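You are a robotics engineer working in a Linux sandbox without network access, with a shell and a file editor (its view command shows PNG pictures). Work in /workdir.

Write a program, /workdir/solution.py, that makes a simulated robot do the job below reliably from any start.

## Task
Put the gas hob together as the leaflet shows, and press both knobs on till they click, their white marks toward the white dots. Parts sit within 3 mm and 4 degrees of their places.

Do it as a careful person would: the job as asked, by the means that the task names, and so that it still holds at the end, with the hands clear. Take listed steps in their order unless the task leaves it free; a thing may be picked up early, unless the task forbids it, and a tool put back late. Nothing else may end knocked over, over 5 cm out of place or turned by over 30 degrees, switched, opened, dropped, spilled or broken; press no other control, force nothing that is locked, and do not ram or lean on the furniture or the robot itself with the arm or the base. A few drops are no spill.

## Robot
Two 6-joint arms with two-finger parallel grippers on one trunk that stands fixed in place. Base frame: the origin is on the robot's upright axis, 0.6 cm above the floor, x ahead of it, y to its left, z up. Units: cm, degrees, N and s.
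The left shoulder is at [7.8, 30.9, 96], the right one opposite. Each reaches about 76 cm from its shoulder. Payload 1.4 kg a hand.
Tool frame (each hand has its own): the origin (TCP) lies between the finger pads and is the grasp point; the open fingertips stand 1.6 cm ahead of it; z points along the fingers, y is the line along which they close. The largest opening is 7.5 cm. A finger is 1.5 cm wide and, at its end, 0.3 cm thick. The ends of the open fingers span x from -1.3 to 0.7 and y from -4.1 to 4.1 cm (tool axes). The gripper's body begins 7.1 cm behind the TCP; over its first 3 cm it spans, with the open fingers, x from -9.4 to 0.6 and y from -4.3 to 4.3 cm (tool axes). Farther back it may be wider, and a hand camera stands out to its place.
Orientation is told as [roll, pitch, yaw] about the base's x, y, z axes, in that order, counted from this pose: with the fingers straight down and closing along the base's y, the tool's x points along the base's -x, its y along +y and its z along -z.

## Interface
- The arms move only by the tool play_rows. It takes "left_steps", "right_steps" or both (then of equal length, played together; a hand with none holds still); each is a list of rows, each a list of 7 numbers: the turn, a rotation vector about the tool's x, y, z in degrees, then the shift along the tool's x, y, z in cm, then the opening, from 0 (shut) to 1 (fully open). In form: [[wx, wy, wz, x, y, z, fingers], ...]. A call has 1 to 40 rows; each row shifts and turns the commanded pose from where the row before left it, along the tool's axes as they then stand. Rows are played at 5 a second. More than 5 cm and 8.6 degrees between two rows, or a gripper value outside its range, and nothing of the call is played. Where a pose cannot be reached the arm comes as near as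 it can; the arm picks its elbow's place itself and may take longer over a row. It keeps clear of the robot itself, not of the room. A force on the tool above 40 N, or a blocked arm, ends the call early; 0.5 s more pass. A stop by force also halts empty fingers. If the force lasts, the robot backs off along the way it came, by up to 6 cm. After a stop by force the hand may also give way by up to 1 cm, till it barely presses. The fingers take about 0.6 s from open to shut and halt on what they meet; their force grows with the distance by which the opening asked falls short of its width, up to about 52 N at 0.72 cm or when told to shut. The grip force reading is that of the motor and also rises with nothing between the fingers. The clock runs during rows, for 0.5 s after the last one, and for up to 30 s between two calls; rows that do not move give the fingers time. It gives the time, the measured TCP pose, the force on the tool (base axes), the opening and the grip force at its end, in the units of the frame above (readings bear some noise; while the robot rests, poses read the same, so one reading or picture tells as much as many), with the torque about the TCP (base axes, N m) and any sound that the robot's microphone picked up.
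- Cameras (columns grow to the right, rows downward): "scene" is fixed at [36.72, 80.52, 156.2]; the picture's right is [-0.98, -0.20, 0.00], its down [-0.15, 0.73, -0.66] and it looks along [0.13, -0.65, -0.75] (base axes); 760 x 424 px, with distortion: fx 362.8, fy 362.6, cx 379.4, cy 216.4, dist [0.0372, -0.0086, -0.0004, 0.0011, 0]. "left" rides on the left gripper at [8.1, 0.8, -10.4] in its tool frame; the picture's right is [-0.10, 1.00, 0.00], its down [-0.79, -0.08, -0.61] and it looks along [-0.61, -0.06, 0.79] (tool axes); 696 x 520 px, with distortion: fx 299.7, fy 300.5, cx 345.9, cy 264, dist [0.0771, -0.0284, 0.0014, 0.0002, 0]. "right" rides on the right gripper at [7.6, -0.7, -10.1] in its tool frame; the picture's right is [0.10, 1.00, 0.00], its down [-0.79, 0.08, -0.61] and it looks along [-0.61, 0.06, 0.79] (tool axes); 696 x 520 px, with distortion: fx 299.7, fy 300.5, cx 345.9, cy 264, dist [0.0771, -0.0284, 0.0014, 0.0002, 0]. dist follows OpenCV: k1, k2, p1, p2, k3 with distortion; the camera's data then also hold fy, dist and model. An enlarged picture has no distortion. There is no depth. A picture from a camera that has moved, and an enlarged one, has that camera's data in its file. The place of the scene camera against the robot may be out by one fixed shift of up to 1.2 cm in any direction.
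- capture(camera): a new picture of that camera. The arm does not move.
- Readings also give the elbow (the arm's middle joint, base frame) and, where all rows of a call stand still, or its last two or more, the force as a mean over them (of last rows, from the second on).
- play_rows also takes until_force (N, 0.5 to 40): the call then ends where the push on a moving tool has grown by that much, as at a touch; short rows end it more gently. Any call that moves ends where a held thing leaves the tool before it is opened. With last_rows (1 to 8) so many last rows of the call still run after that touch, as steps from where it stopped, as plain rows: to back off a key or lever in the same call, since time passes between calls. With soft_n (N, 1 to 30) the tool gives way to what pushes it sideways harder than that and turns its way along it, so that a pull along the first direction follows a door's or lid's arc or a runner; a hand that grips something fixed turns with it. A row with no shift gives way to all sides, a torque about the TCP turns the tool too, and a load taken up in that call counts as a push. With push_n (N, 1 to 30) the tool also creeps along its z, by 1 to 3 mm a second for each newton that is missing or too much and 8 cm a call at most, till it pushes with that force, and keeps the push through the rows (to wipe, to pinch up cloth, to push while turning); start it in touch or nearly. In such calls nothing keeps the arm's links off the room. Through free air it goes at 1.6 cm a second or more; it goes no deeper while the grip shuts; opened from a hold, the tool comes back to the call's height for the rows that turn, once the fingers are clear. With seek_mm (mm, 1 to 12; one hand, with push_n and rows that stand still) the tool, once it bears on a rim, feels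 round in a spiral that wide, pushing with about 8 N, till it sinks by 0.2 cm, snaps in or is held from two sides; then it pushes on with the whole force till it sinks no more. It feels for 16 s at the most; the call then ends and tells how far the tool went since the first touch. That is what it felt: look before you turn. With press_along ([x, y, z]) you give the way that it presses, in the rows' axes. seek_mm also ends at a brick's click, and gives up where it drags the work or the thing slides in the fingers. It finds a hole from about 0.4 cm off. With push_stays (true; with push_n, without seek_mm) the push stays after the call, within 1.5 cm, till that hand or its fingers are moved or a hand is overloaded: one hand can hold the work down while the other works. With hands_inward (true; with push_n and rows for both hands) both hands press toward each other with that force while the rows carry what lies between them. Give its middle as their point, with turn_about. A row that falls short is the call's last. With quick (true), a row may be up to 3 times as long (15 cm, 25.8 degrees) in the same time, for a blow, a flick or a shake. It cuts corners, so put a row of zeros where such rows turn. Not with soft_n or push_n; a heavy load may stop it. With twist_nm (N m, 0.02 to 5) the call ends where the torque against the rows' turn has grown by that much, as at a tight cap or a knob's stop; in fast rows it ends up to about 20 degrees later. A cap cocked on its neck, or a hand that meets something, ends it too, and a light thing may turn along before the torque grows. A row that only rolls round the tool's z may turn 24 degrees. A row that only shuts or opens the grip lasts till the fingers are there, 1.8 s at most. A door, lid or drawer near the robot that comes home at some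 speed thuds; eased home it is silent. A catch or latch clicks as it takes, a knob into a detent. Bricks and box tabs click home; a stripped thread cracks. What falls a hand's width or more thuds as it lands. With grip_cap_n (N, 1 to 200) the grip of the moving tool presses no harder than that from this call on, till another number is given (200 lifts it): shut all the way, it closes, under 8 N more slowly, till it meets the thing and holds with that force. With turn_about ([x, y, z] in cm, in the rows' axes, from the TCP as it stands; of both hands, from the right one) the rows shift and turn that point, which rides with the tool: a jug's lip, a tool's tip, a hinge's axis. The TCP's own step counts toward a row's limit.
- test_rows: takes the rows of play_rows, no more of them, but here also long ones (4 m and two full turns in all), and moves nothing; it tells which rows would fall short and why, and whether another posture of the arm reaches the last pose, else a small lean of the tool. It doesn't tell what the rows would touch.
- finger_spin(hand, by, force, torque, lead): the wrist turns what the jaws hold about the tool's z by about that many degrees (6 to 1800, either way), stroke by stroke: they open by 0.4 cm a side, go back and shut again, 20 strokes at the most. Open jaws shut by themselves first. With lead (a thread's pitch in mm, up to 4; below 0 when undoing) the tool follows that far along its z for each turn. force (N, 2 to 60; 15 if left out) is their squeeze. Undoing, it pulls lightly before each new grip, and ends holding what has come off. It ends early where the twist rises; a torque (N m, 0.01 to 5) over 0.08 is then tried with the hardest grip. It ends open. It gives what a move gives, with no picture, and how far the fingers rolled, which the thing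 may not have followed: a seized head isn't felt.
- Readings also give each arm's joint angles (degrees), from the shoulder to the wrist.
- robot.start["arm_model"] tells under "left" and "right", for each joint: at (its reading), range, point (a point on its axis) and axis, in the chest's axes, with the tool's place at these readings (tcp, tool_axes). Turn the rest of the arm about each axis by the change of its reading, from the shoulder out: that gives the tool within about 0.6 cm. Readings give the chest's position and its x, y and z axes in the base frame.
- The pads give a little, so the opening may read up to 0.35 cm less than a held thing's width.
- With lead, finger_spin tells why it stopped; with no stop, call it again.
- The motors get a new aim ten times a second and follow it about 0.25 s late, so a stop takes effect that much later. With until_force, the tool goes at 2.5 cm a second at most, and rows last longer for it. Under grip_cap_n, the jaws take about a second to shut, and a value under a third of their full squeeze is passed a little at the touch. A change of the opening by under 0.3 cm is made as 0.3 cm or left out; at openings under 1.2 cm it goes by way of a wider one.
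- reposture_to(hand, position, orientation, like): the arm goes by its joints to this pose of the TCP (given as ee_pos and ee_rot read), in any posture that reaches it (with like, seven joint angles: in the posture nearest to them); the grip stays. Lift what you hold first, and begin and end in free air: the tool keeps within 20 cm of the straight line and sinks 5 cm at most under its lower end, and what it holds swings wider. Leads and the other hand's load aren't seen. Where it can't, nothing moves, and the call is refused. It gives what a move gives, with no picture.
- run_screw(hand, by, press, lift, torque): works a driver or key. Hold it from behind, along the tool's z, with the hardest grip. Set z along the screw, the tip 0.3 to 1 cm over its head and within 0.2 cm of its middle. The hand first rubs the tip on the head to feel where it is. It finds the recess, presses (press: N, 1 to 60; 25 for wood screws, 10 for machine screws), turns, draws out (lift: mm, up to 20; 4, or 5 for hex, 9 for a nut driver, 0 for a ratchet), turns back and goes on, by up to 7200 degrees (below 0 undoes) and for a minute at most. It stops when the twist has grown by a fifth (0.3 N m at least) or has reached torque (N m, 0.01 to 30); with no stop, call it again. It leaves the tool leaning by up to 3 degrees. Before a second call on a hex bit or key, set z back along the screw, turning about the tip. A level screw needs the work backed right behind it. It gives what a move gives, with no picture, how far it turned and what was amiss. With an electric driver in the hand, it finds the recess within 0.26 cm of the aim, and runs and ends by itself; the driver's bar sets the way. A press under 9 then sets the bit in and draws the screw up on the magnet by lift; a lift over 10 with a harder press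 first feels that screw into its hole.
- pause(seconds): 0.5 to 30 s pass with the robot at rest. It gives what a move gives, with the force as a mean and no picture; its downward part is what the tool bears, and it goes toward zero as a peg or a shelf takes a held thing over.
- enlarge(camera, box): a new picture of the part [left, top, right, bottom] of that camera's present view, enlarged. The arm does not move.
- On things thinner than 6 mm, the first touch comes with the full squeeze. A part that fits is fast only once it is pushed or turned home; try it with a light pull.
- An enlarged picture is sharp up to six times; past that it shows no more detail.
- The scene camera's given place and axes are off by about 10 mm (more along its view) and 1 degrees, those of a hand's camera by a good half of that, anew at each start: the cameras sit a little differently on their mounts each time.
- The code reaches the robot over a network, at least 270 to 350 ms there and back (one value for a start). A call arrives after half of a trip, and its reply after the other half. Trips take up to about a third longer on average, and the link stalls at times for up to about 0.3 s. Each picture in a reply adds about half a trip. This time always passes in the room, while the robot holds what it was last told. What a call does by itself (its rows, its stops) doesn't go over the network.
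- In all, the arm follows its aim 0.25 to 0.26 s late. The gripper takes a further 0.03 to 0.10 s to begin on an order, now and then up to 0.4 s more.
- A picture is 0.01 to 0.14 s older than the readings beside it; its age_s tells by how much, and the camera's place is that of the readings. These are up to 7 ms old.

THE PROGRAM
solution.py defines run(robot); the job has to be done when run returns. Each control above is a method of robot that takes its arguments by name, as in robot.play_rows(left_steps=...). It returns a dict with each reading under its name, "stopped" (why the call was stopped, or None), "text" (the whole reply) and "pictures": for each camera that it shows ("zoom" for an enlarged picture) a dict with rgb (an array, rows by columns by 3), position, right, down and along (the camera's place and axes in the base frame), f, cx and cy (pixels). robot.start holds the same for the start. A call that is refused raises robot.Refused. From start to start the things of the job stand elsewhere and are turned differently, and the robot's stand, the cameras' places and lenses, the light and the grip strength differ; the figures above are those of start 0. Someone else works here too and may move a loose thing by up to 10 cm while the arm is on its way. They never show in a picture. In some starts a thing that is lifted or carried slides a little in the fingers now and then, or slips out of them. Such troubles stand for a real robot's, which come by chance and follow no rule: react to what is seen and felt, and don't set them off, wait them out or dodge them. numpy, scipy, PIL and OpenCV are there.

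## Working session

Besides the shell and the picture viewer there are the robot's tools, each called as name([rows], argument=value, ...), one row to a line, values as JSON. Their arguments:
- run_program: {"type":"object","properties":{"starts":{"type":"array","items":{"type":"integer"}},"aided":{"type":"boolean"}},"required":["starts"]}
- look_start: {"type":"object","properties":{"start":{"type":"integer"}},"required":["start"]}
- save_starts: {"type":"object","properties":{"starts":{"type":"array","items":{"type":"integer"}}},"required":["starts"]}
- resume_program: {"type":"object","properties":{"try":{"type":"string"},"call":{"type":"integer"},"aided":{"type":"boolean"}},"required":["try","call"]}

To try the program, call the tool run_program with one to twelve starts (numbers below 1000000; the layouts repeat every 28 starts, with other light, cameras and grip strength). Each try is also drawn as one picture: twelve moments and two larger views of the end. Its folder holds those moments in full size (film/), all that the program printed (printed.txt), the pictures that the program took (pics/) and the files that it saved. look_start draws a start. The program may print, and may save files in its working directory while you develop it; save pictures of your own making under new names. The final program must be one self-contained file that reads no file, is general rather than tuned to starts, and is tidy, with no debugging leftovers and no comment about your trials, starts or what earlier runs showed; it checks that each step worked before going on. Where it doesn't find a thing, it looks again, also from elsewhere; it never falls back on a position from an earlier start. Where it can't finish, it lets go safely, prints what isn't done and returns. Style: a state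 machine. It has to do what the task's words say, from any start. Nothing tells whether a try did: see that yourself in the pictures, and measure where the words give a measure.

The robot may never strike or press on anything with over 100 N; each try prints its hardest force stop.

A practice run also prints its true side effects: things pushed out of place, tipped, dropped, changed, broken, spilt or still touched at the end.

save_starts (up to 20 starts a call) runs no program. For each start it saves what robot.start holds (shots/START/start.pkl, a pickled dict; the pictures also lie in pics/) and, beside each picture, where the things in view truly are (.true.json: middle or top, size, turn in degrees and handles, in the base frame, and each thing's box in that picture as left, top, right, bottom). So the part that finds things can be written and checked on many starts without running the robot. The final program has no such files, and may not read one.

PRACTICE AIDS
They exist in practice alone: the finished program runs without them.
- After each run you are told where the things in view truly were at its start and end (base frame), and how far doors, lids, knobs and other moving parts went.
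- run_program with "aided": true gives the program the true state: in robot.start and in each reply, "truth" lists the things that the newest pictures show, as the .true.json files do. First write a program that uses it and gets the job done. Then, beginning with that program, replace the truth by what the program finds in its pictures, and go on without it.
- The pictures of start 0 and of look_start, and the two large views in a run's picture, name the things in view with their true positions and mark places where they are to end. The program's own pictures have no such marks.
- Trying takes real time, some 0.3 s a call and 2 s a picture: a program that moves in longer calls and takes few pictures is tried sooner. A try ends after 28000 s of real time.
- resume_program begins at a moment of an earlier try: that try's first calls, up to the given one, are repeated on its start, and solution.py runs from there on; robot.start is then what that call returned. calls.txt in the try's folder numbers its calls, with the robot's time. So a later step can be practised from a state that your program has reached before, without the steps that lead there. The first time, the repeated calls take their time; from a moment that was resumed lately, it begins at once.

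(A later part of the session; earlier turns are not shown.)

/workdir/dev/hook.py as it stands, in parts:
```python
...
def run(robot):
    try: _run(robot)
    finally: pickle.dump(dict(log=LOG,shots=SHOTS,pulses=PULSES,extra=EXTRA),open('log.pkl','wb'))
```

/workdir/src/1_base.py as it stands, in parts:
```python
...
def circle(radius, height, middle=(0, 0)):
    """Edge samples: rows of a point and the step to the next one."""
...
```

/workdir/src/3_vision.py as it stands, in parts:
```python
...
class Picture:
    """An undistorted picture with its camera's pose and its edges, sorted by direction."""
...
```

```bash
cd /workdir && rm -f dev/c3.pkl; cut -c1-220 runs/010_start19/printed.txt | head -70; cat dev/mont.py; cat dev/c7.py
```

```text
   fit#0 p2 ? calibrate_mount sc 0.89 n 173 d [-0.39  0.18  0.15  0.29 -0.13 -0.55] 0.1s
   fit#1 p3 ? calibrate_mount sc 0.85 n 331 d [-0.11 -0.1  -0.06  0.02 -0.   -0.02] 0.2s
mount True [  8.14   0.63 -11.07]
   fit#2 p4 ? sight sc 0.81 n 450 d [ 0.56  0.   -2.5   0.21 -0.06  0.18] 0.1s
sight True [ 0.01  0.   -0.01 -0.   -0.01  0.  ]
   fit#3 p5 ? sight sc 0.86 n 437 d [-0.02 -0.03  0.03 -0.1   0.19 -0.08] 0.1s
sight True [-0.02  0.    0.01  0.01 -0.03 -0.04]
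   fit#4 p6 ? sight sc 0.85 n 449 d [ 0.32 -0.26  0.25  0.2  -0.15 -0.01] 0.1s
sight True [ 0.08 -0.03 -0.    0.02  0.05 -0.01]
   fit#5 p7 ? sight sc 0.84 n 449 d [-0.15 -0.13 -0.13  0.12 -0.04 -0.01] 0.1s
sight True [ 0.02  0.05 -0.09  0.01 -0.05 -0.01]
   fit#6 p8 ? sight sc 0.84 n 439 d [ 0.14  0.43 -0.05 -0.24 -0.    0.15] 0.1s
sight True [-0.09 -0.24 -0.04 -0.08  0.1   0.09]
   nudge 4 [-0.16 -0.5   0.13  0.27 -0.13  0.23] -> [ 0.37  0.2   0.16 -0.    0.06  0.01] 0.9 F[ 0.1 -0.2  0.9] t40.0
   fit#7 p9 ? sight sc 0.84 n 434 d [-0.04 -0.01 -0.06 -0.01 -0.   -0.04] 0.1s
  after [ 0.29 -0.06  0.15  0.12  0.09 -0.08]
   nudge 5 [ 0.1  -0.14 -0.13 -0.07 -0.07  0.11] -> [ 0.54 -0.36 -0.24 -0.05 -0.02  0.1 ] 1.0 F[-0.2 -0.8  0.2] t49.9
   fit#8 p10 ? sight sc 0.83 n 447 d [ 0.11  0.08  0.06 -0.03  0.07 -0.01] 0.1s
  after [ 0.67 -0.26 -0.13 -0.07  0.03  0.09]
   nudge 3 [-0.21 -0.53 -0.14  0.21 -0.13  0.16] -> [ 0.14  0.18  0.34 -0.05  0.02  0.  ] 0.9 F[ 0.3  0.  -0.1] t56.9
   fit#9 p11 ? sight sc 0.84 n 446 d [ 0.04  0.06 -0.03 -0.01 -0.02 -0.05] 0.1s
  after [ 0.09  0.18  0.25 -0.04 -0.06 -0.02]
   nudge 1 [-0.13 -0.48 -0.28  0.29 -0.12  0.38] -> [ 0.28  0.49  0.08 -0.04 -0.02 -0.  ] 0.8 F[0.8 0.  0.6] t61.0
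   fit#10 p12 ? sight sc 0.83 n 443 d [ 0.   -0.   -0.07  0.01 -0.01 -0.06] 0.1s
  after [ 0.25  0.43  0.04 -0.02 -0.02  0.  ]
   nudge 1 [-0.02 -0.2   0.24  0.23  0.07  0.19] -> [-0.36  0.8   0.18 -0.05  0.02 -0.1 ] 1.0 F[ 0.2 -0.2  0.2] t65.3
   fit#11 p13 ? sight sc 0.82 n 447 d [ 0.    0.13 -0.08 -0.01 -0.03  0.01] 0.1s
  after [-0.36  0.93  0.17 -0.05  0.   -0.03]
press 3 [-0.02  0.75  0.49  0.17 -0.04  0.05] [-1.2  0.1  4.2] [-0.01, 0.0, 0.01] [-3.19 11.02  0.05]
     tq [ 0.16 -1.39 -0.56  0.22 -0.07  0.03]
press 6 [-0.12  1.53  0.99  0.37 -0.09  0.02] [ 0.3 -0.7  6.5] [0.02, 0.03, 0.01] [-3.23 10.96  0.03]
     tq [ 0.18 -2.44 -1.68 -0.19 -0.06  0.02]
press 9 [-0.03  2.3   1.43  0.6  -0.04  0.07] [0.5 0.9 7.3] [0.0, 0.05, 0.01] [-3.26 11.   -0.01]
     tq [-0.41 -2.65 -1.65 -0.05  0.17 -0.04]
press 12 [-0.11  3.1   1.97  0.82 -0.17  0.03] [0.  0.2 9.4] [-0.02, 0.02, -0.03] [-3.31 10.94 -0.05]
     tq [-0.04 -3.43 -2.12 -0.08  0.02 -0.04]
press 16 [ 0.07  4.1   2.61  1.09 -0.22  0.04] [ 0.9 -0.2 16. ] [0.0, 0.06, 0.02] [-3.28 11.06 -0.09]
     tq [-0.11 -5.95 -3.95 -0.34  0.05  0.  ]
press 20 [-0.02  5.09  3.23  1.38 -0.28  0.06] [ 0.4 -0.8 18.7] [0.02, 0.06, 0.03] [-3.34 11.02 -0.15]
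     tq [ 0.18 -6.91 -4.49 -0.32 -0.05  0.04]
press 25 [-0.03  6.37  3.72  1.71 -0.36  0.07] [ 0.9 -0.2 23. ] [0.01, 0.1, -0.02] [-3.56 11.12 -0.31]
     tq [-0.07 -8.43 -5.45 -0.34  0.05 -0.04]
press 12 [-0.    3.08  1.99  0.84 -0.17  0.04] [ 0.8  0.2 15.3] [-0.02, 0.01, -0.04] [-3.26 11.   -0.05]
     tq [-0.17 -5.72 -3.75 -0.33  0.1  -0.07]
press 0 [-0.09  0.09  0.09  0.01 -0.1   0.  ] [-0.3  0.2  5.1] [0.0, 0.0, 0.02] [-3.19 10.93  0.09]
     tq [-0.04 -1.83 -1.05  0.02  0.03  0.01]
   fit#12 p34 ? calibrate_mount sc 0.92 n 179 d [-0.07 -0.09  0.12  0.19  0.26 -0.25] 0.1s
   fit#13 p35 ? calibrate_mount sc 0.81 n 336 d [-0.04 -0.02  0.18  0.01  0.01 -0.  ] 0.2s
mount True [  8.24  -0.83 -10.64]
   fit#14 p36 ? sight sc 0.81 n 449 d [-0.63 -0.5   1.75  0.17  0.51 -0.11] 0.1s
sight True [-0.01 -0.01  0.01  0.01  0.01  0.01]
   fit#15 p37 ? sight sc 0.82 n 440 d [ 0.02 -0.2  -0.18  0.1  -0.02 -0.1 ] 0.1s
sight True [ 0.    0.04 -0.09  0.02  0.   -0.05]
   fit#16 p38 ? sight sc 0.84 n 450 d [ 0.08 -0.05 -0.2   0.19  0.03  0.03] 0.1s
sight True [ 0.01 -0.02 -0.1   0.02  0.04 -0.01]
   fit#17 p39 ? sight sc 0.85 n 449 d [ 0.04 -0.02  0.08  0.02  0.09  0.03] 0.1s
sight True [0.01 0.01 0.05 0.04 0.   0.01]
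   fit#18 p40 ? sight sc 0.83 n 445 d [ 0.21  0.15  0.31 -0.09 -0.02 -0.01] 0.1s
sight True [ 0.18  0.02  0.22 -0.04 -0.02 -0.02]
   nudge 2 [ 0.28 -0.6  -0.14  0.16 -0.03  0.18] -> [ 0.63 -0.01 -0.31  0.03  0.01 -0.03] 0.6 F[0.9 0.9 0.3] t221.4
   fit#19 p41 ? sight sc 0.84 n 438 d [-0.09 -0.14  0.03 -0.1   0.    0.02] 0.1s
  after [ 0.44 -0.2  -0.5   0.   -0.01 -0.03]
   nudge 4 [-0.05 -0.33  0.25  0.24 -0.05  0.19] -> [-0.05  0.48  0.05 -0.04  0.   -0.06] 0.6 F[-1.  -1.9 -0.9] t229.9
   fit#20 p42 ? sight sc 0.84 n 446 d [-0.06  0.05  0.01 -0.04 -0.02 -0.01] 0.1s
  after [-0.05  0.64  0.04 -0.01 -0.02 -0.08]
   nudge 3 [ 0.13 -0.82  0.06  0.37  0.12  0.36] -> [-0.01  0.31  0.11  0.    0.04  0.06] 0.7 F[0.1 0.  0.8] t236.8
   fit#21 p43 ? sight sc 0.85 n 442 d [-0.01  0.12  0.13 -0.09  0.09 -0.02] 0.1s
  after [ 0.03  0.39  0.23 -0.04  0.13  0.05]
   nudge 8 [ 0.18 -0.63 -0.13  0.44  0.12  0.24] -> [ 0.36  0.77 -0.   -0.02 -0.01  0.12] 1.2 F[1.9 0.5 0.3] t250.7
   fit#22 p44 ? sight sc 0.82 n 433 d [ 0.04 -0.06  0.08  0.02  0.09 -0.04] 0.1s
import sys,cv2,numpy as np,os
out,cols,scale=sys.argv[1],int(sys.argv[2]),float(sys.argv[3])
ims=[]
for f in sys.argv[4:]:
    im=cv2.imread(f)
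    im=cv2.resize(im,None,fx=scale,fy=scale,interpolation=cv2.INTER_AREA if scale<1 else cv2.INTER_CUBIC)
    cv2.putText(im,os.path.basename(f)[:-4],(4,16),0,.5,(0,255,255),1)
    ims.append(im)
h=max(i.shape[0] for i in ims);w=max(i.shape[1] for i in ims)
ims=[cv2.copyMakeBorder(i,0,h-i.shape[0],0,w-i.shape[1],0) for i in ims]
while len(ims)%cols: ims.append(ims[0]*0)
cv2.imwrite(out,np.vstack([np.hstack(ims[i:i+cols]) for i in range(0,len(ims),cols)]))
from cal import *
log=pickle.load(open('../runs/006_start1/log.pkl','rb'))
PI={e[2]:e for e in log if e[0]=='pic'}
def basem(p):
    return np.vstack([circ(p['R'],p['zb']),circ(p['R'],2.5-p['c']),circ(p['R']-p['c'],2.5),circ(p['ri']+p['ci'],2.5),circ(p['ri'],2.5-p['ci']),circ(p['ri'],p['zf']),circ(p['rd'],p['zd'],n=40)]),[(0,0,p['ri'],p['R'],p['zb'],2.5-p['c']),(0,0,p['ri']+p['ci'],p['R']-p['c'],p['zb'],2.5),(0,0,-1,p['R'],p['zb'],p['zf'])]
def ringm(p):
    return np.vstack([circ(p['R'],p['zb']),circ(p['R'],1.7-p['c']),circ(p['R']-p['c'],1.7),circ(p['ri']+p['ci'],1.7),circ(p['ri'],1.7-p['ci']),circ(p['ri'],p['z0'])]),[(0,0,p['ri'],p['R'],p['zb'],1.7-p['c']),(0,0,p['ri']+p['ci'],p['R']-p['c'],p['zb'],1.7)]
def platem(p):
    return np.vstack([circ(p['R'],p['z0']),circ(p['R'],1.2),circ(p['ri'],1.2),circ(p['ri'],p['zf']),circ(p['ro'],p['zf']),circ(p['ro'],p['zc']),circ(p['rh'],p['zc']),circ(p['rh'],p['z0'])]),[(0,0,p['ri'],p['R'],0,1.2),(0,0,p['rh'],p['ro'],0,p['zc']),(0,0,p['rh'],p['R'],0,p['zf'])]
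jobs=[(basem,dict(R=3.7,zb=1.2,c=.12,ri=3.25,ci=.15,zf=1.7,rd=1.1,zd=1.7),[50.8,40.4,74.6],['z1','z2','z3','z4']),
(ringm,dict(R=3.6,zb=.6,c=.12,ri=2.0,ci=.15,z0=0),[40.8,39.4,74.6],['z3','z4','z7']),
(platem,dict(R=7.4,z0=0,ri=7.2,zf=.2,ro=2.7,rh=2.5,zc=1.2),[45.9,53,74.6],['z6','z9','a6','a5'])]
ims=[]
for m,par,pos,names in jobs:
    pics=[]
    for n in names:
        e=PI[n];p=Pic(e[3]);p.M=T(None,-np.array(pos))@p.M;tcp=pose_of(e[4],'left')[:3,3]-pos
        for it in range(4):
            E,tb=m(par); u=p.proj(E[:,:3]); ok=~hidden(E[:,:3],p.M[:3,3],tb)&(u>0).all(1)&(u<[696,520]).all(1)
            X=np.linalg.inv(p.M);L=np.diag([np.radians(3)]*3+[.8]*3)
            if it==0: X,sc,C=match(p,E[ok],X,L,X[:3,:3]@tcp+X[:3,3],n=400)
            else: X,sc,C=match(p,E[ok],X,L,X[:3,:3]@tcp+X[:3,3],n=200,seed=it,sgs=(4,3,2,2,2,1.5,1,1,.8,.8),Z=np.linalg.inv(L)@np.linalg.cholesky(C)*25)
            p.M=np.linalg.inv(X)
        print(n,sc);pics.append(p)
    par=bundle(pics,m,par,[k for k in par if k!='R'],ws=(4,3,2,2,1.5))
    for p in pics[:2]:
        E,tb=m(par);ims.append(draw(p,E[~hidden(E[:,:3],p.M[:3,3],tb),:3]))
cv2.imwrite('../view/a.png',np.hstack([np.vstack(ims[i:i+2]) for i in (0,2,4)]))
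```

```bash
cd /workdir && cat > dev/L.py <<'EOF'
# offline access to the solution's library + logs
import glob,pickle,sys
_src=''.join(open(f).read() for f in sorted(glob.glob('/workdir/src/*.py')))
exec(compile(_src,'src','exec'))
np.set_printoptions(precision=2, suppress=True, linewidth=200)
def load(run):
    d=glob.glob(f'/workdir/runs/{run}*')[0] if not run.startswith('/') else run
    return pickle.load(open(d+'/log.pkl','rb'))
def pic(L,no,camera=None,usable=None):
    d=dict(L['shots'][no]); d['rgb']=cv2.imdecode(d['rgb'],-1); p=Picture(d)
    if camera is not None: p.camera=camera
    if usable is not None: p.usable=cv2.imdecode(usable,-1)
    return p
def mont(ims,cols,out,scale=1):
    h=max(i.shape[0] for i in ims); w=max(i.shape[1] for i in ims)
    rows=(len(ims)+cols-1)//cols; M=np.zeros((rows*h,cols*w,3),np.uint8)
    for k,i in enumerate(ims): M[k//cols*h:k//cols*h+i.shape[0],k%cols*w:k%cols*w+i.shape[1]]=i
    if scale!=1: M=cv2.resize(M,None,fx=scale,fy=scale,interpolation=cv2.INTER_AREA)
    cv2.imwrite('/workdir/view/'+out+'.png',M[...,::-1])
def label(im,t):
    im=im.copy(); cv2.putText(im,t,(5,25),0,0.8,(0,0,0),4); cv2.putText(im,t,(5,25),0,0.8,(255,255,0),2); return im
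def dots(im,px,c=(0,255,0),r=1):
    for p in px:
        if np.abs(p).max()<5000: cv2.circle(im,(int(p[0]*16),int(p[1]*16)),r*12,c,-1,cv2.LINE_AA,4)
    return im
EOF
cat > dev/g1.py <<'EOF'
from L import *
L=load('010')
ims=[]
for i,(n,sg,no,cam,c,yaw,us) in enumerate(L['extra']['views']):
    p=pic(L,no,cam,us); print(i,n,sg,p.size,p.focal); ims.append(label(p.rgb,f'{i} {n}'))
mont(ims[:20],4,'a',0.6); mont(ims[20:],4,'b',0.6)
EOF
cd dev && python3 g1.py
```

```text
0 drip plate 1 [696 517] [773.5 773.5]
1 drip plate 1 [696 517] [630.4 630.4]
2 drip plate 1 [696 517] [775.3 775.3]
3 large burner base 1 [696 517] [914.4 914.4]
4 large burner base 1 [696 517] [851.7 851.7]
5 large burner base 1 [696 517] [912.8 912.8]
6 large flame ring 1 [696 517] [916.5 916.5]
7 large flame ring 1 [696 517] [890.4 890.4]
8 large flame ring 1 [696 517] [916.5 916.5]
9 large burner cap 1 [696 517] [920.6 920.6]
10 large burner cap 1 [696 517] [917.2 917.2]
11 large burner cap 1 [696 517] [920.3 920.3]
12 pan support 1 [696 517] [473.2 473.2]
13 pan support 1 [696 517] [480.9 480.9]
14 pan support 1 [696 517] [628.7 628.7]
15 gas knob 1 [696 517] [916.5 916.5]
16 gas knob 1 [696 517] [916.9 916.9]
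17 gas knob 1 [696 517] [916.5 916.5]
18 wide 1 [696 520] [299.7 300.5]
19 wide 1 [696 520] [299.7 300.5]
20 drip plate -1 [696 517] [625.7 625.7]
21 drip plate -1 [696 517] [630.4 630.4]
22 drip plate -1 [696 517] [778. 778.]
23 small burner base -1 [696 517] [909.7 909.7]
24 small burner base -1 [696 517] [916.9 916.9]
25 small burner base -1 [696 517] [916.9 916.9]
26 small flame ring -1 [696 517] [916.5 916.5]
27 small flame ring -1 [696 517] [916.9 916.9]
28 small flame ring -1 [696 517] [916.9 916.9]
29 small burner cap -1 [696 517] [920.6 920.6]
30 small burner cap -1 [696 517] [920.9 920.9]
31 small burner cap -1 [696 517] [916.9 916.9]
32 pan support -1 [696 517] [477.4 477.4]
33 pan support -1 [696 517] [482.4 482.4]
34 pan support -1 [696 517] [626.9 626.9]
35 gas knob -1 [696 517] [920.6 920.6]
36 gas knob -1 [696 517] [916.9 916.9]
37 gas knob -1 [696 517] [916.9 916.9]
38 wide -1 [696 520] [299.7 300.5]
39 wide -1 [696 520] [299.7 300.5]
```

View /workdir/view/a.png

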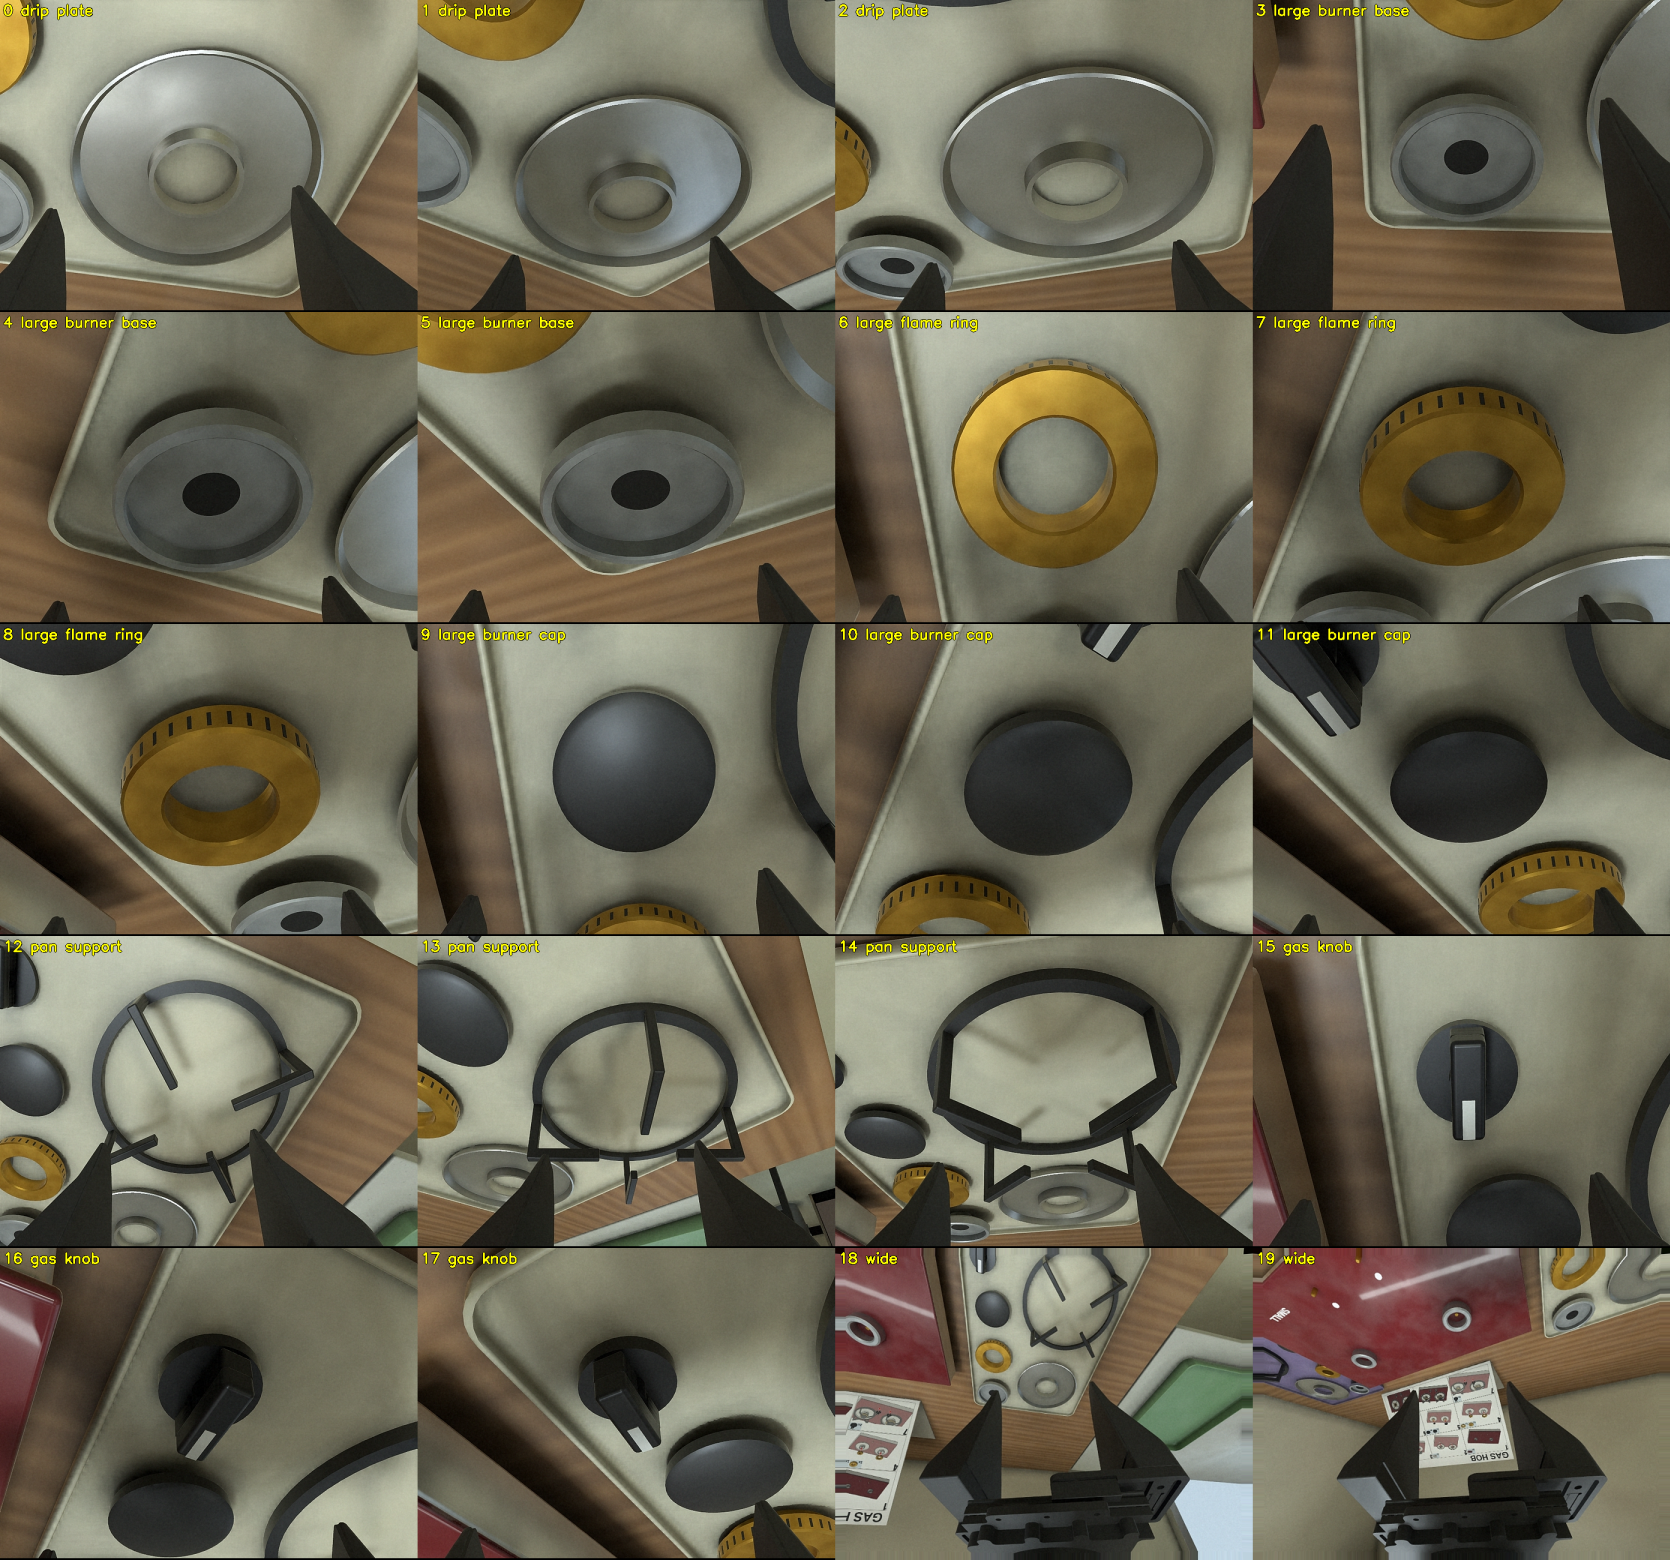

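View /workdir/view/b.png

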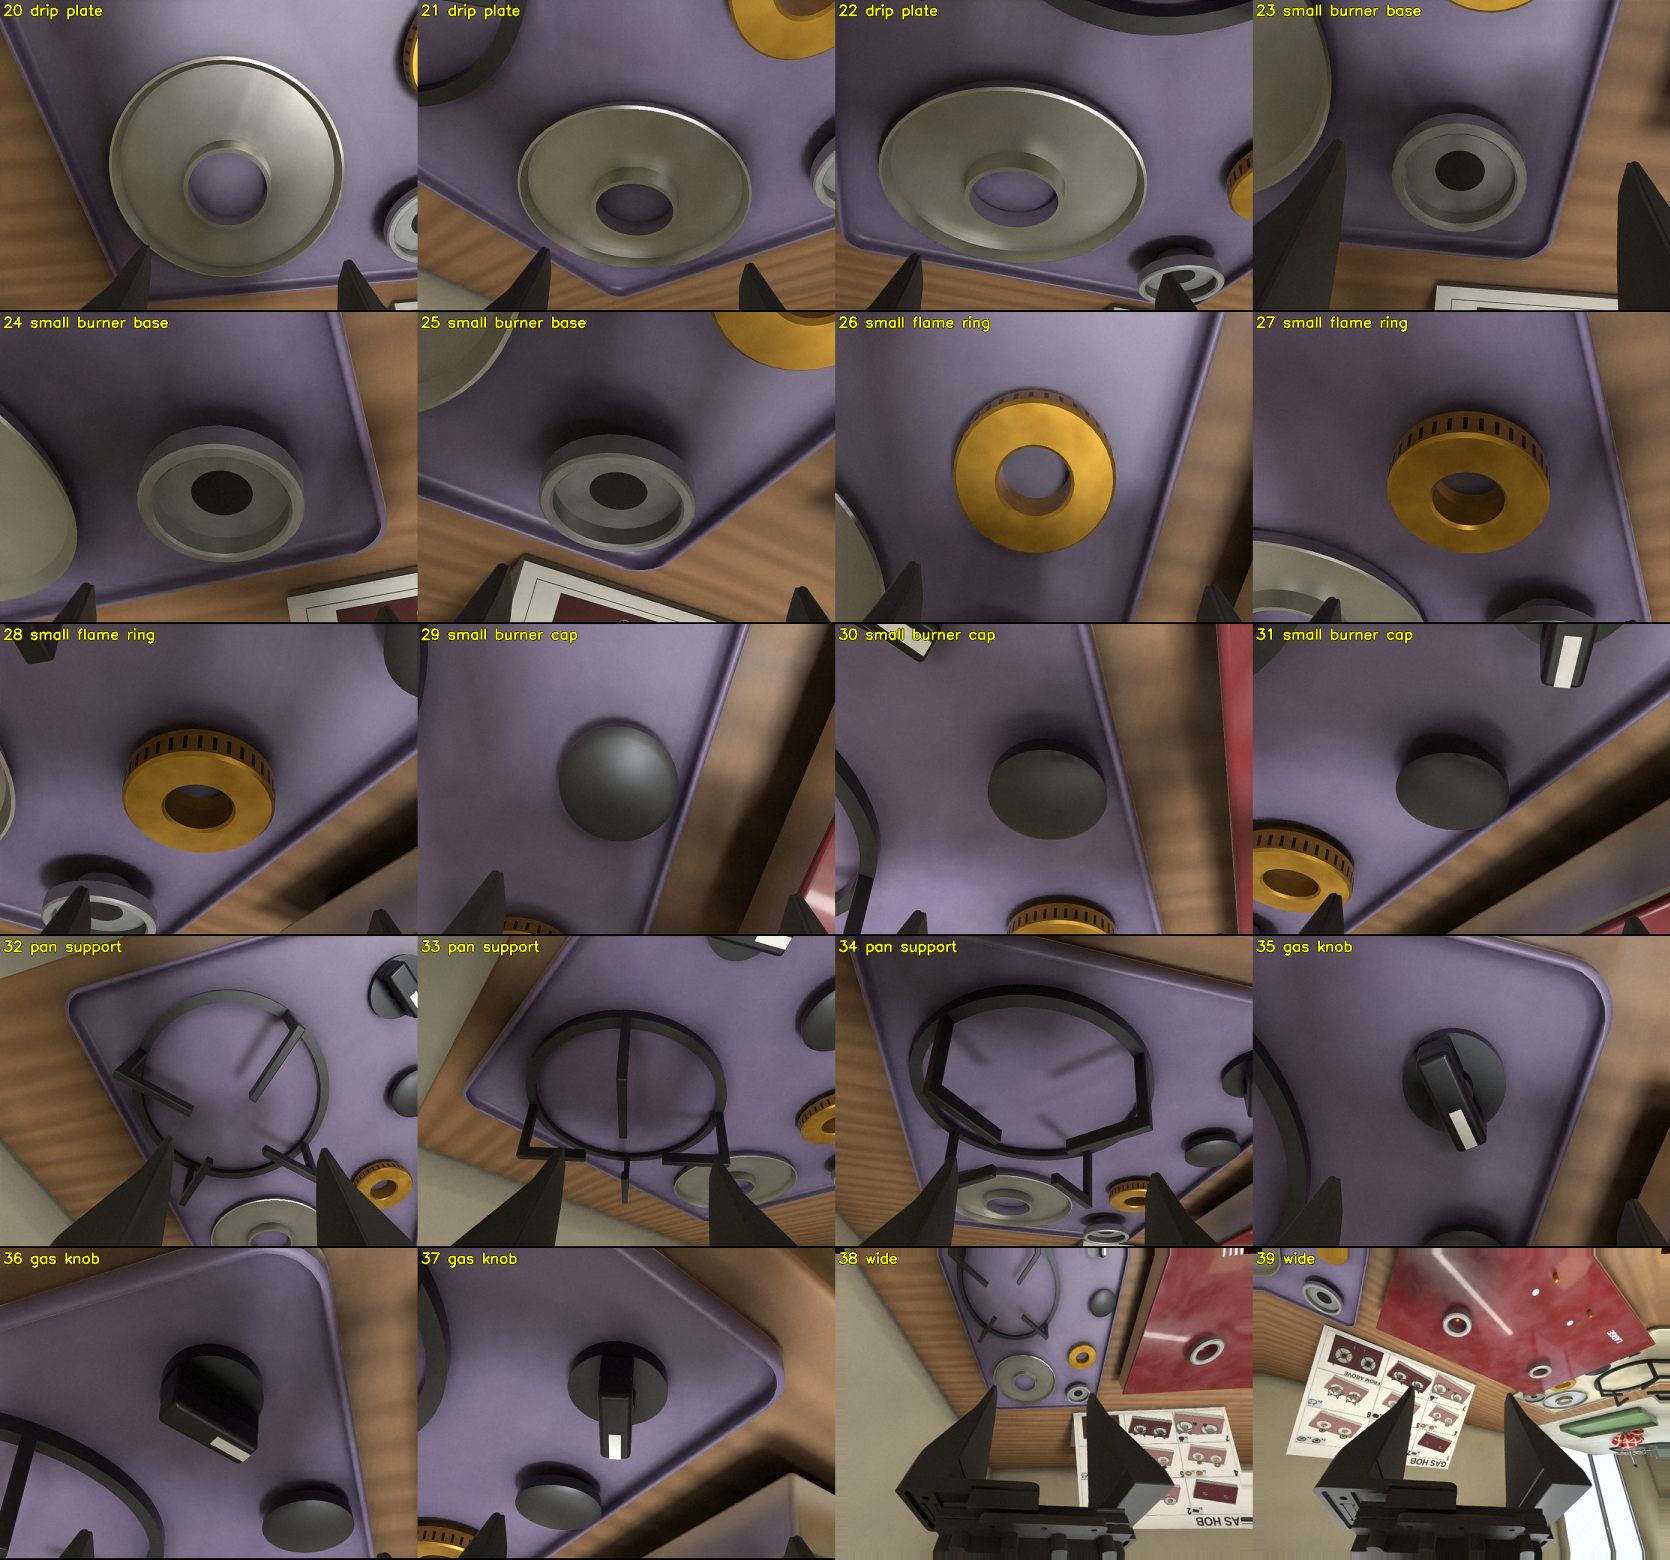

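```bash
cd /workdir/dev && cat > g2.py <<'EOF'
from L import *
L=load('010'); V=L['extra']['views']
ims=[]
for i,c in [(15,(330,230)),(16,(350,240)),(17,(360,240)),(35,(340,250)),(36,(350,250)),(37,(330,250)),(10,(350,260)),(30,(350,270)),(36,(520,410)),(37,(230,410)),(22,(560,410)),(28,(160,410))]:
    n,sg,no,cam,_,yaw,us=V[i]; p=pic(L,no,cam,us)
    im=cv2.getRectSubPix(p.rgb,(280,240),c); im=(255*(np.clip(im/150,0,1))**0.6).astype(np.uint8)
    ims.append(cv2.resize(im,None,fx=1.5,fy=1.5,interpolation=cv2.INTER_CUBIC))
mont(ims,4,'a')
import json
t=json.load(open(glob.glob('../shots/19/pics/*scene.true.json')[0]))
for x in (t if isinstance(t,list) else t['things']): print(x)
EOF
python3 g2.py | cut -c1-330
```

```text
{'name': 'gas hob', 'centre': [44.8, 1.5, 77.6], 'size': [44.0, 29.0, 7.8], 'yaw': -91.0, 'tilt': 0, 'foot_top_z': [73.7, 81.5], 'box': [249, 132, 464, 305]}
{'name': 'drip plate', 'centre': [59.2, 44.3, 74.7], 'size': [14.8, 14.8, 1.2], 'yaw': 89.0, 'tilt': 0, 'foot_top_z': [74.1, 75.3], 'box': [251, 86, 303, 126]}
{'name': 'large burner base', 'centre': [62.4, 31.2, 75.4], 'size': [7.4, 7.4, 2.5], 'yaw': 89.0, 'tilt': 0, 'foot_top_z': [74.1, 76.6], 'box': [304, 106, 331, 128]}
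{'name': 'large flame ring', 'centre': [52.4, 31.5, 75.0], 'size': [7.4, 7.2, 1.7], 'yaw': 89.0, 'tilt': 0, 'foot_top_z': [74.1, 75.8], 'box': [278, 129, 306, 153]}
{'name': 'large burner cap', 'centre': [42.9, 31.5, 74.9], 'size': [5.9, 5.9, 1.5], 'yaw': 89.0, 'tilt': 0, 'foot_top_z': [74.1, 75.6], 'box': [255, 153, 278, 172]}
{'name': 'pan support', 'centre': [40.2, 44.7, 77.1], 'size': [16.6, 16.6, 6.0], 'yaw': -91.0, 'tilt': 0, 'foot_top_z': [74.1, 80.1], 'box': [187, 108, 257, 171]}
{'name': 'drip plate', 'centre': [55.1, -42.6, 74.7], 'size': [14.8, 14.8, 1.2], 'yaw': 87.0, 'tilt': 0, 'foot_top_z': [74.1, 75.3], 'box': [505, 265, 574, 328]}
{'name': 'small burner base', 'centre': [59.3, -29.8, 75.4], 'size': [5.8, 5.8, 2.5], 'yaw': 87.0, 'tilt': 0, 'foot_top_z': [74.1, 76.6], 'box': [487, 236, 513, 260]}
{'name': 'small flame ring', 'centre': [49.3, -29.3, 75.0], 'size': [5.8, 5.7, 1.7], 'yaw': 87.0, 'tilt': 0, 'foot_top_z': [74.1, 75.8], 'box': [460, 266, 487, 292]}
{'name': 'small burner cap', 'centre': [39.4, -26.4, 74.9], 'size': [4.3, 4.3, 1.5], 'yaw': 124.0, 'tilt': 0, 'foot_top_z': [74.1, 75.6], 'box': [428, 293, 447, 313]}
{'name': 'pan support', 'centre': [36.1, -41.6, 77.1], 'size': [16.6, 16.6, 6.0], 'yaw': -93.0, 'tilt': 0, 'foot_top_z': [74.1, 80.1], 'box': [447, 312, 536, 403]}
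{'name': 'gas knob', 'centre': [35.7, 30.0, 75.3], 'size': [3.8, 3.6, 2.4], 'yaw': -94.0, 'tilt': 0, 'foot_top_z': [74.1, 76.5], 'box': [243, 175, 258, 191]}
{'name': 'gas knob', 'centre': [31.3, -28.0, 75.3], 'size': [3.8, 3.6, 2.4], 'yaw': -58.0, 'tilt': 0, 'foot_top_z': [74.1, 76.5], 'box': [412, 325, 430, 346]}
{'name': 'cream burner tray', 'centre': [49.1, 40.3, 74.4], 'size': [28.0, 39.0, 1.3], 'yaw': -91.0, 'tilt': 0, 'foot_top_z': [73.7, 75.0], 'box': [173, 73, 344, 206]}
{'name': 'purple burner tray', 'centre': [45.3, -37.9, 74.4], 'size': [28.0, 39.0, 1.3], 'yaw': -93.0, 'tilt': 0, 'foot_top_z': [73.7, 75.0], 'box': [394, 224, 599, 433]}
```

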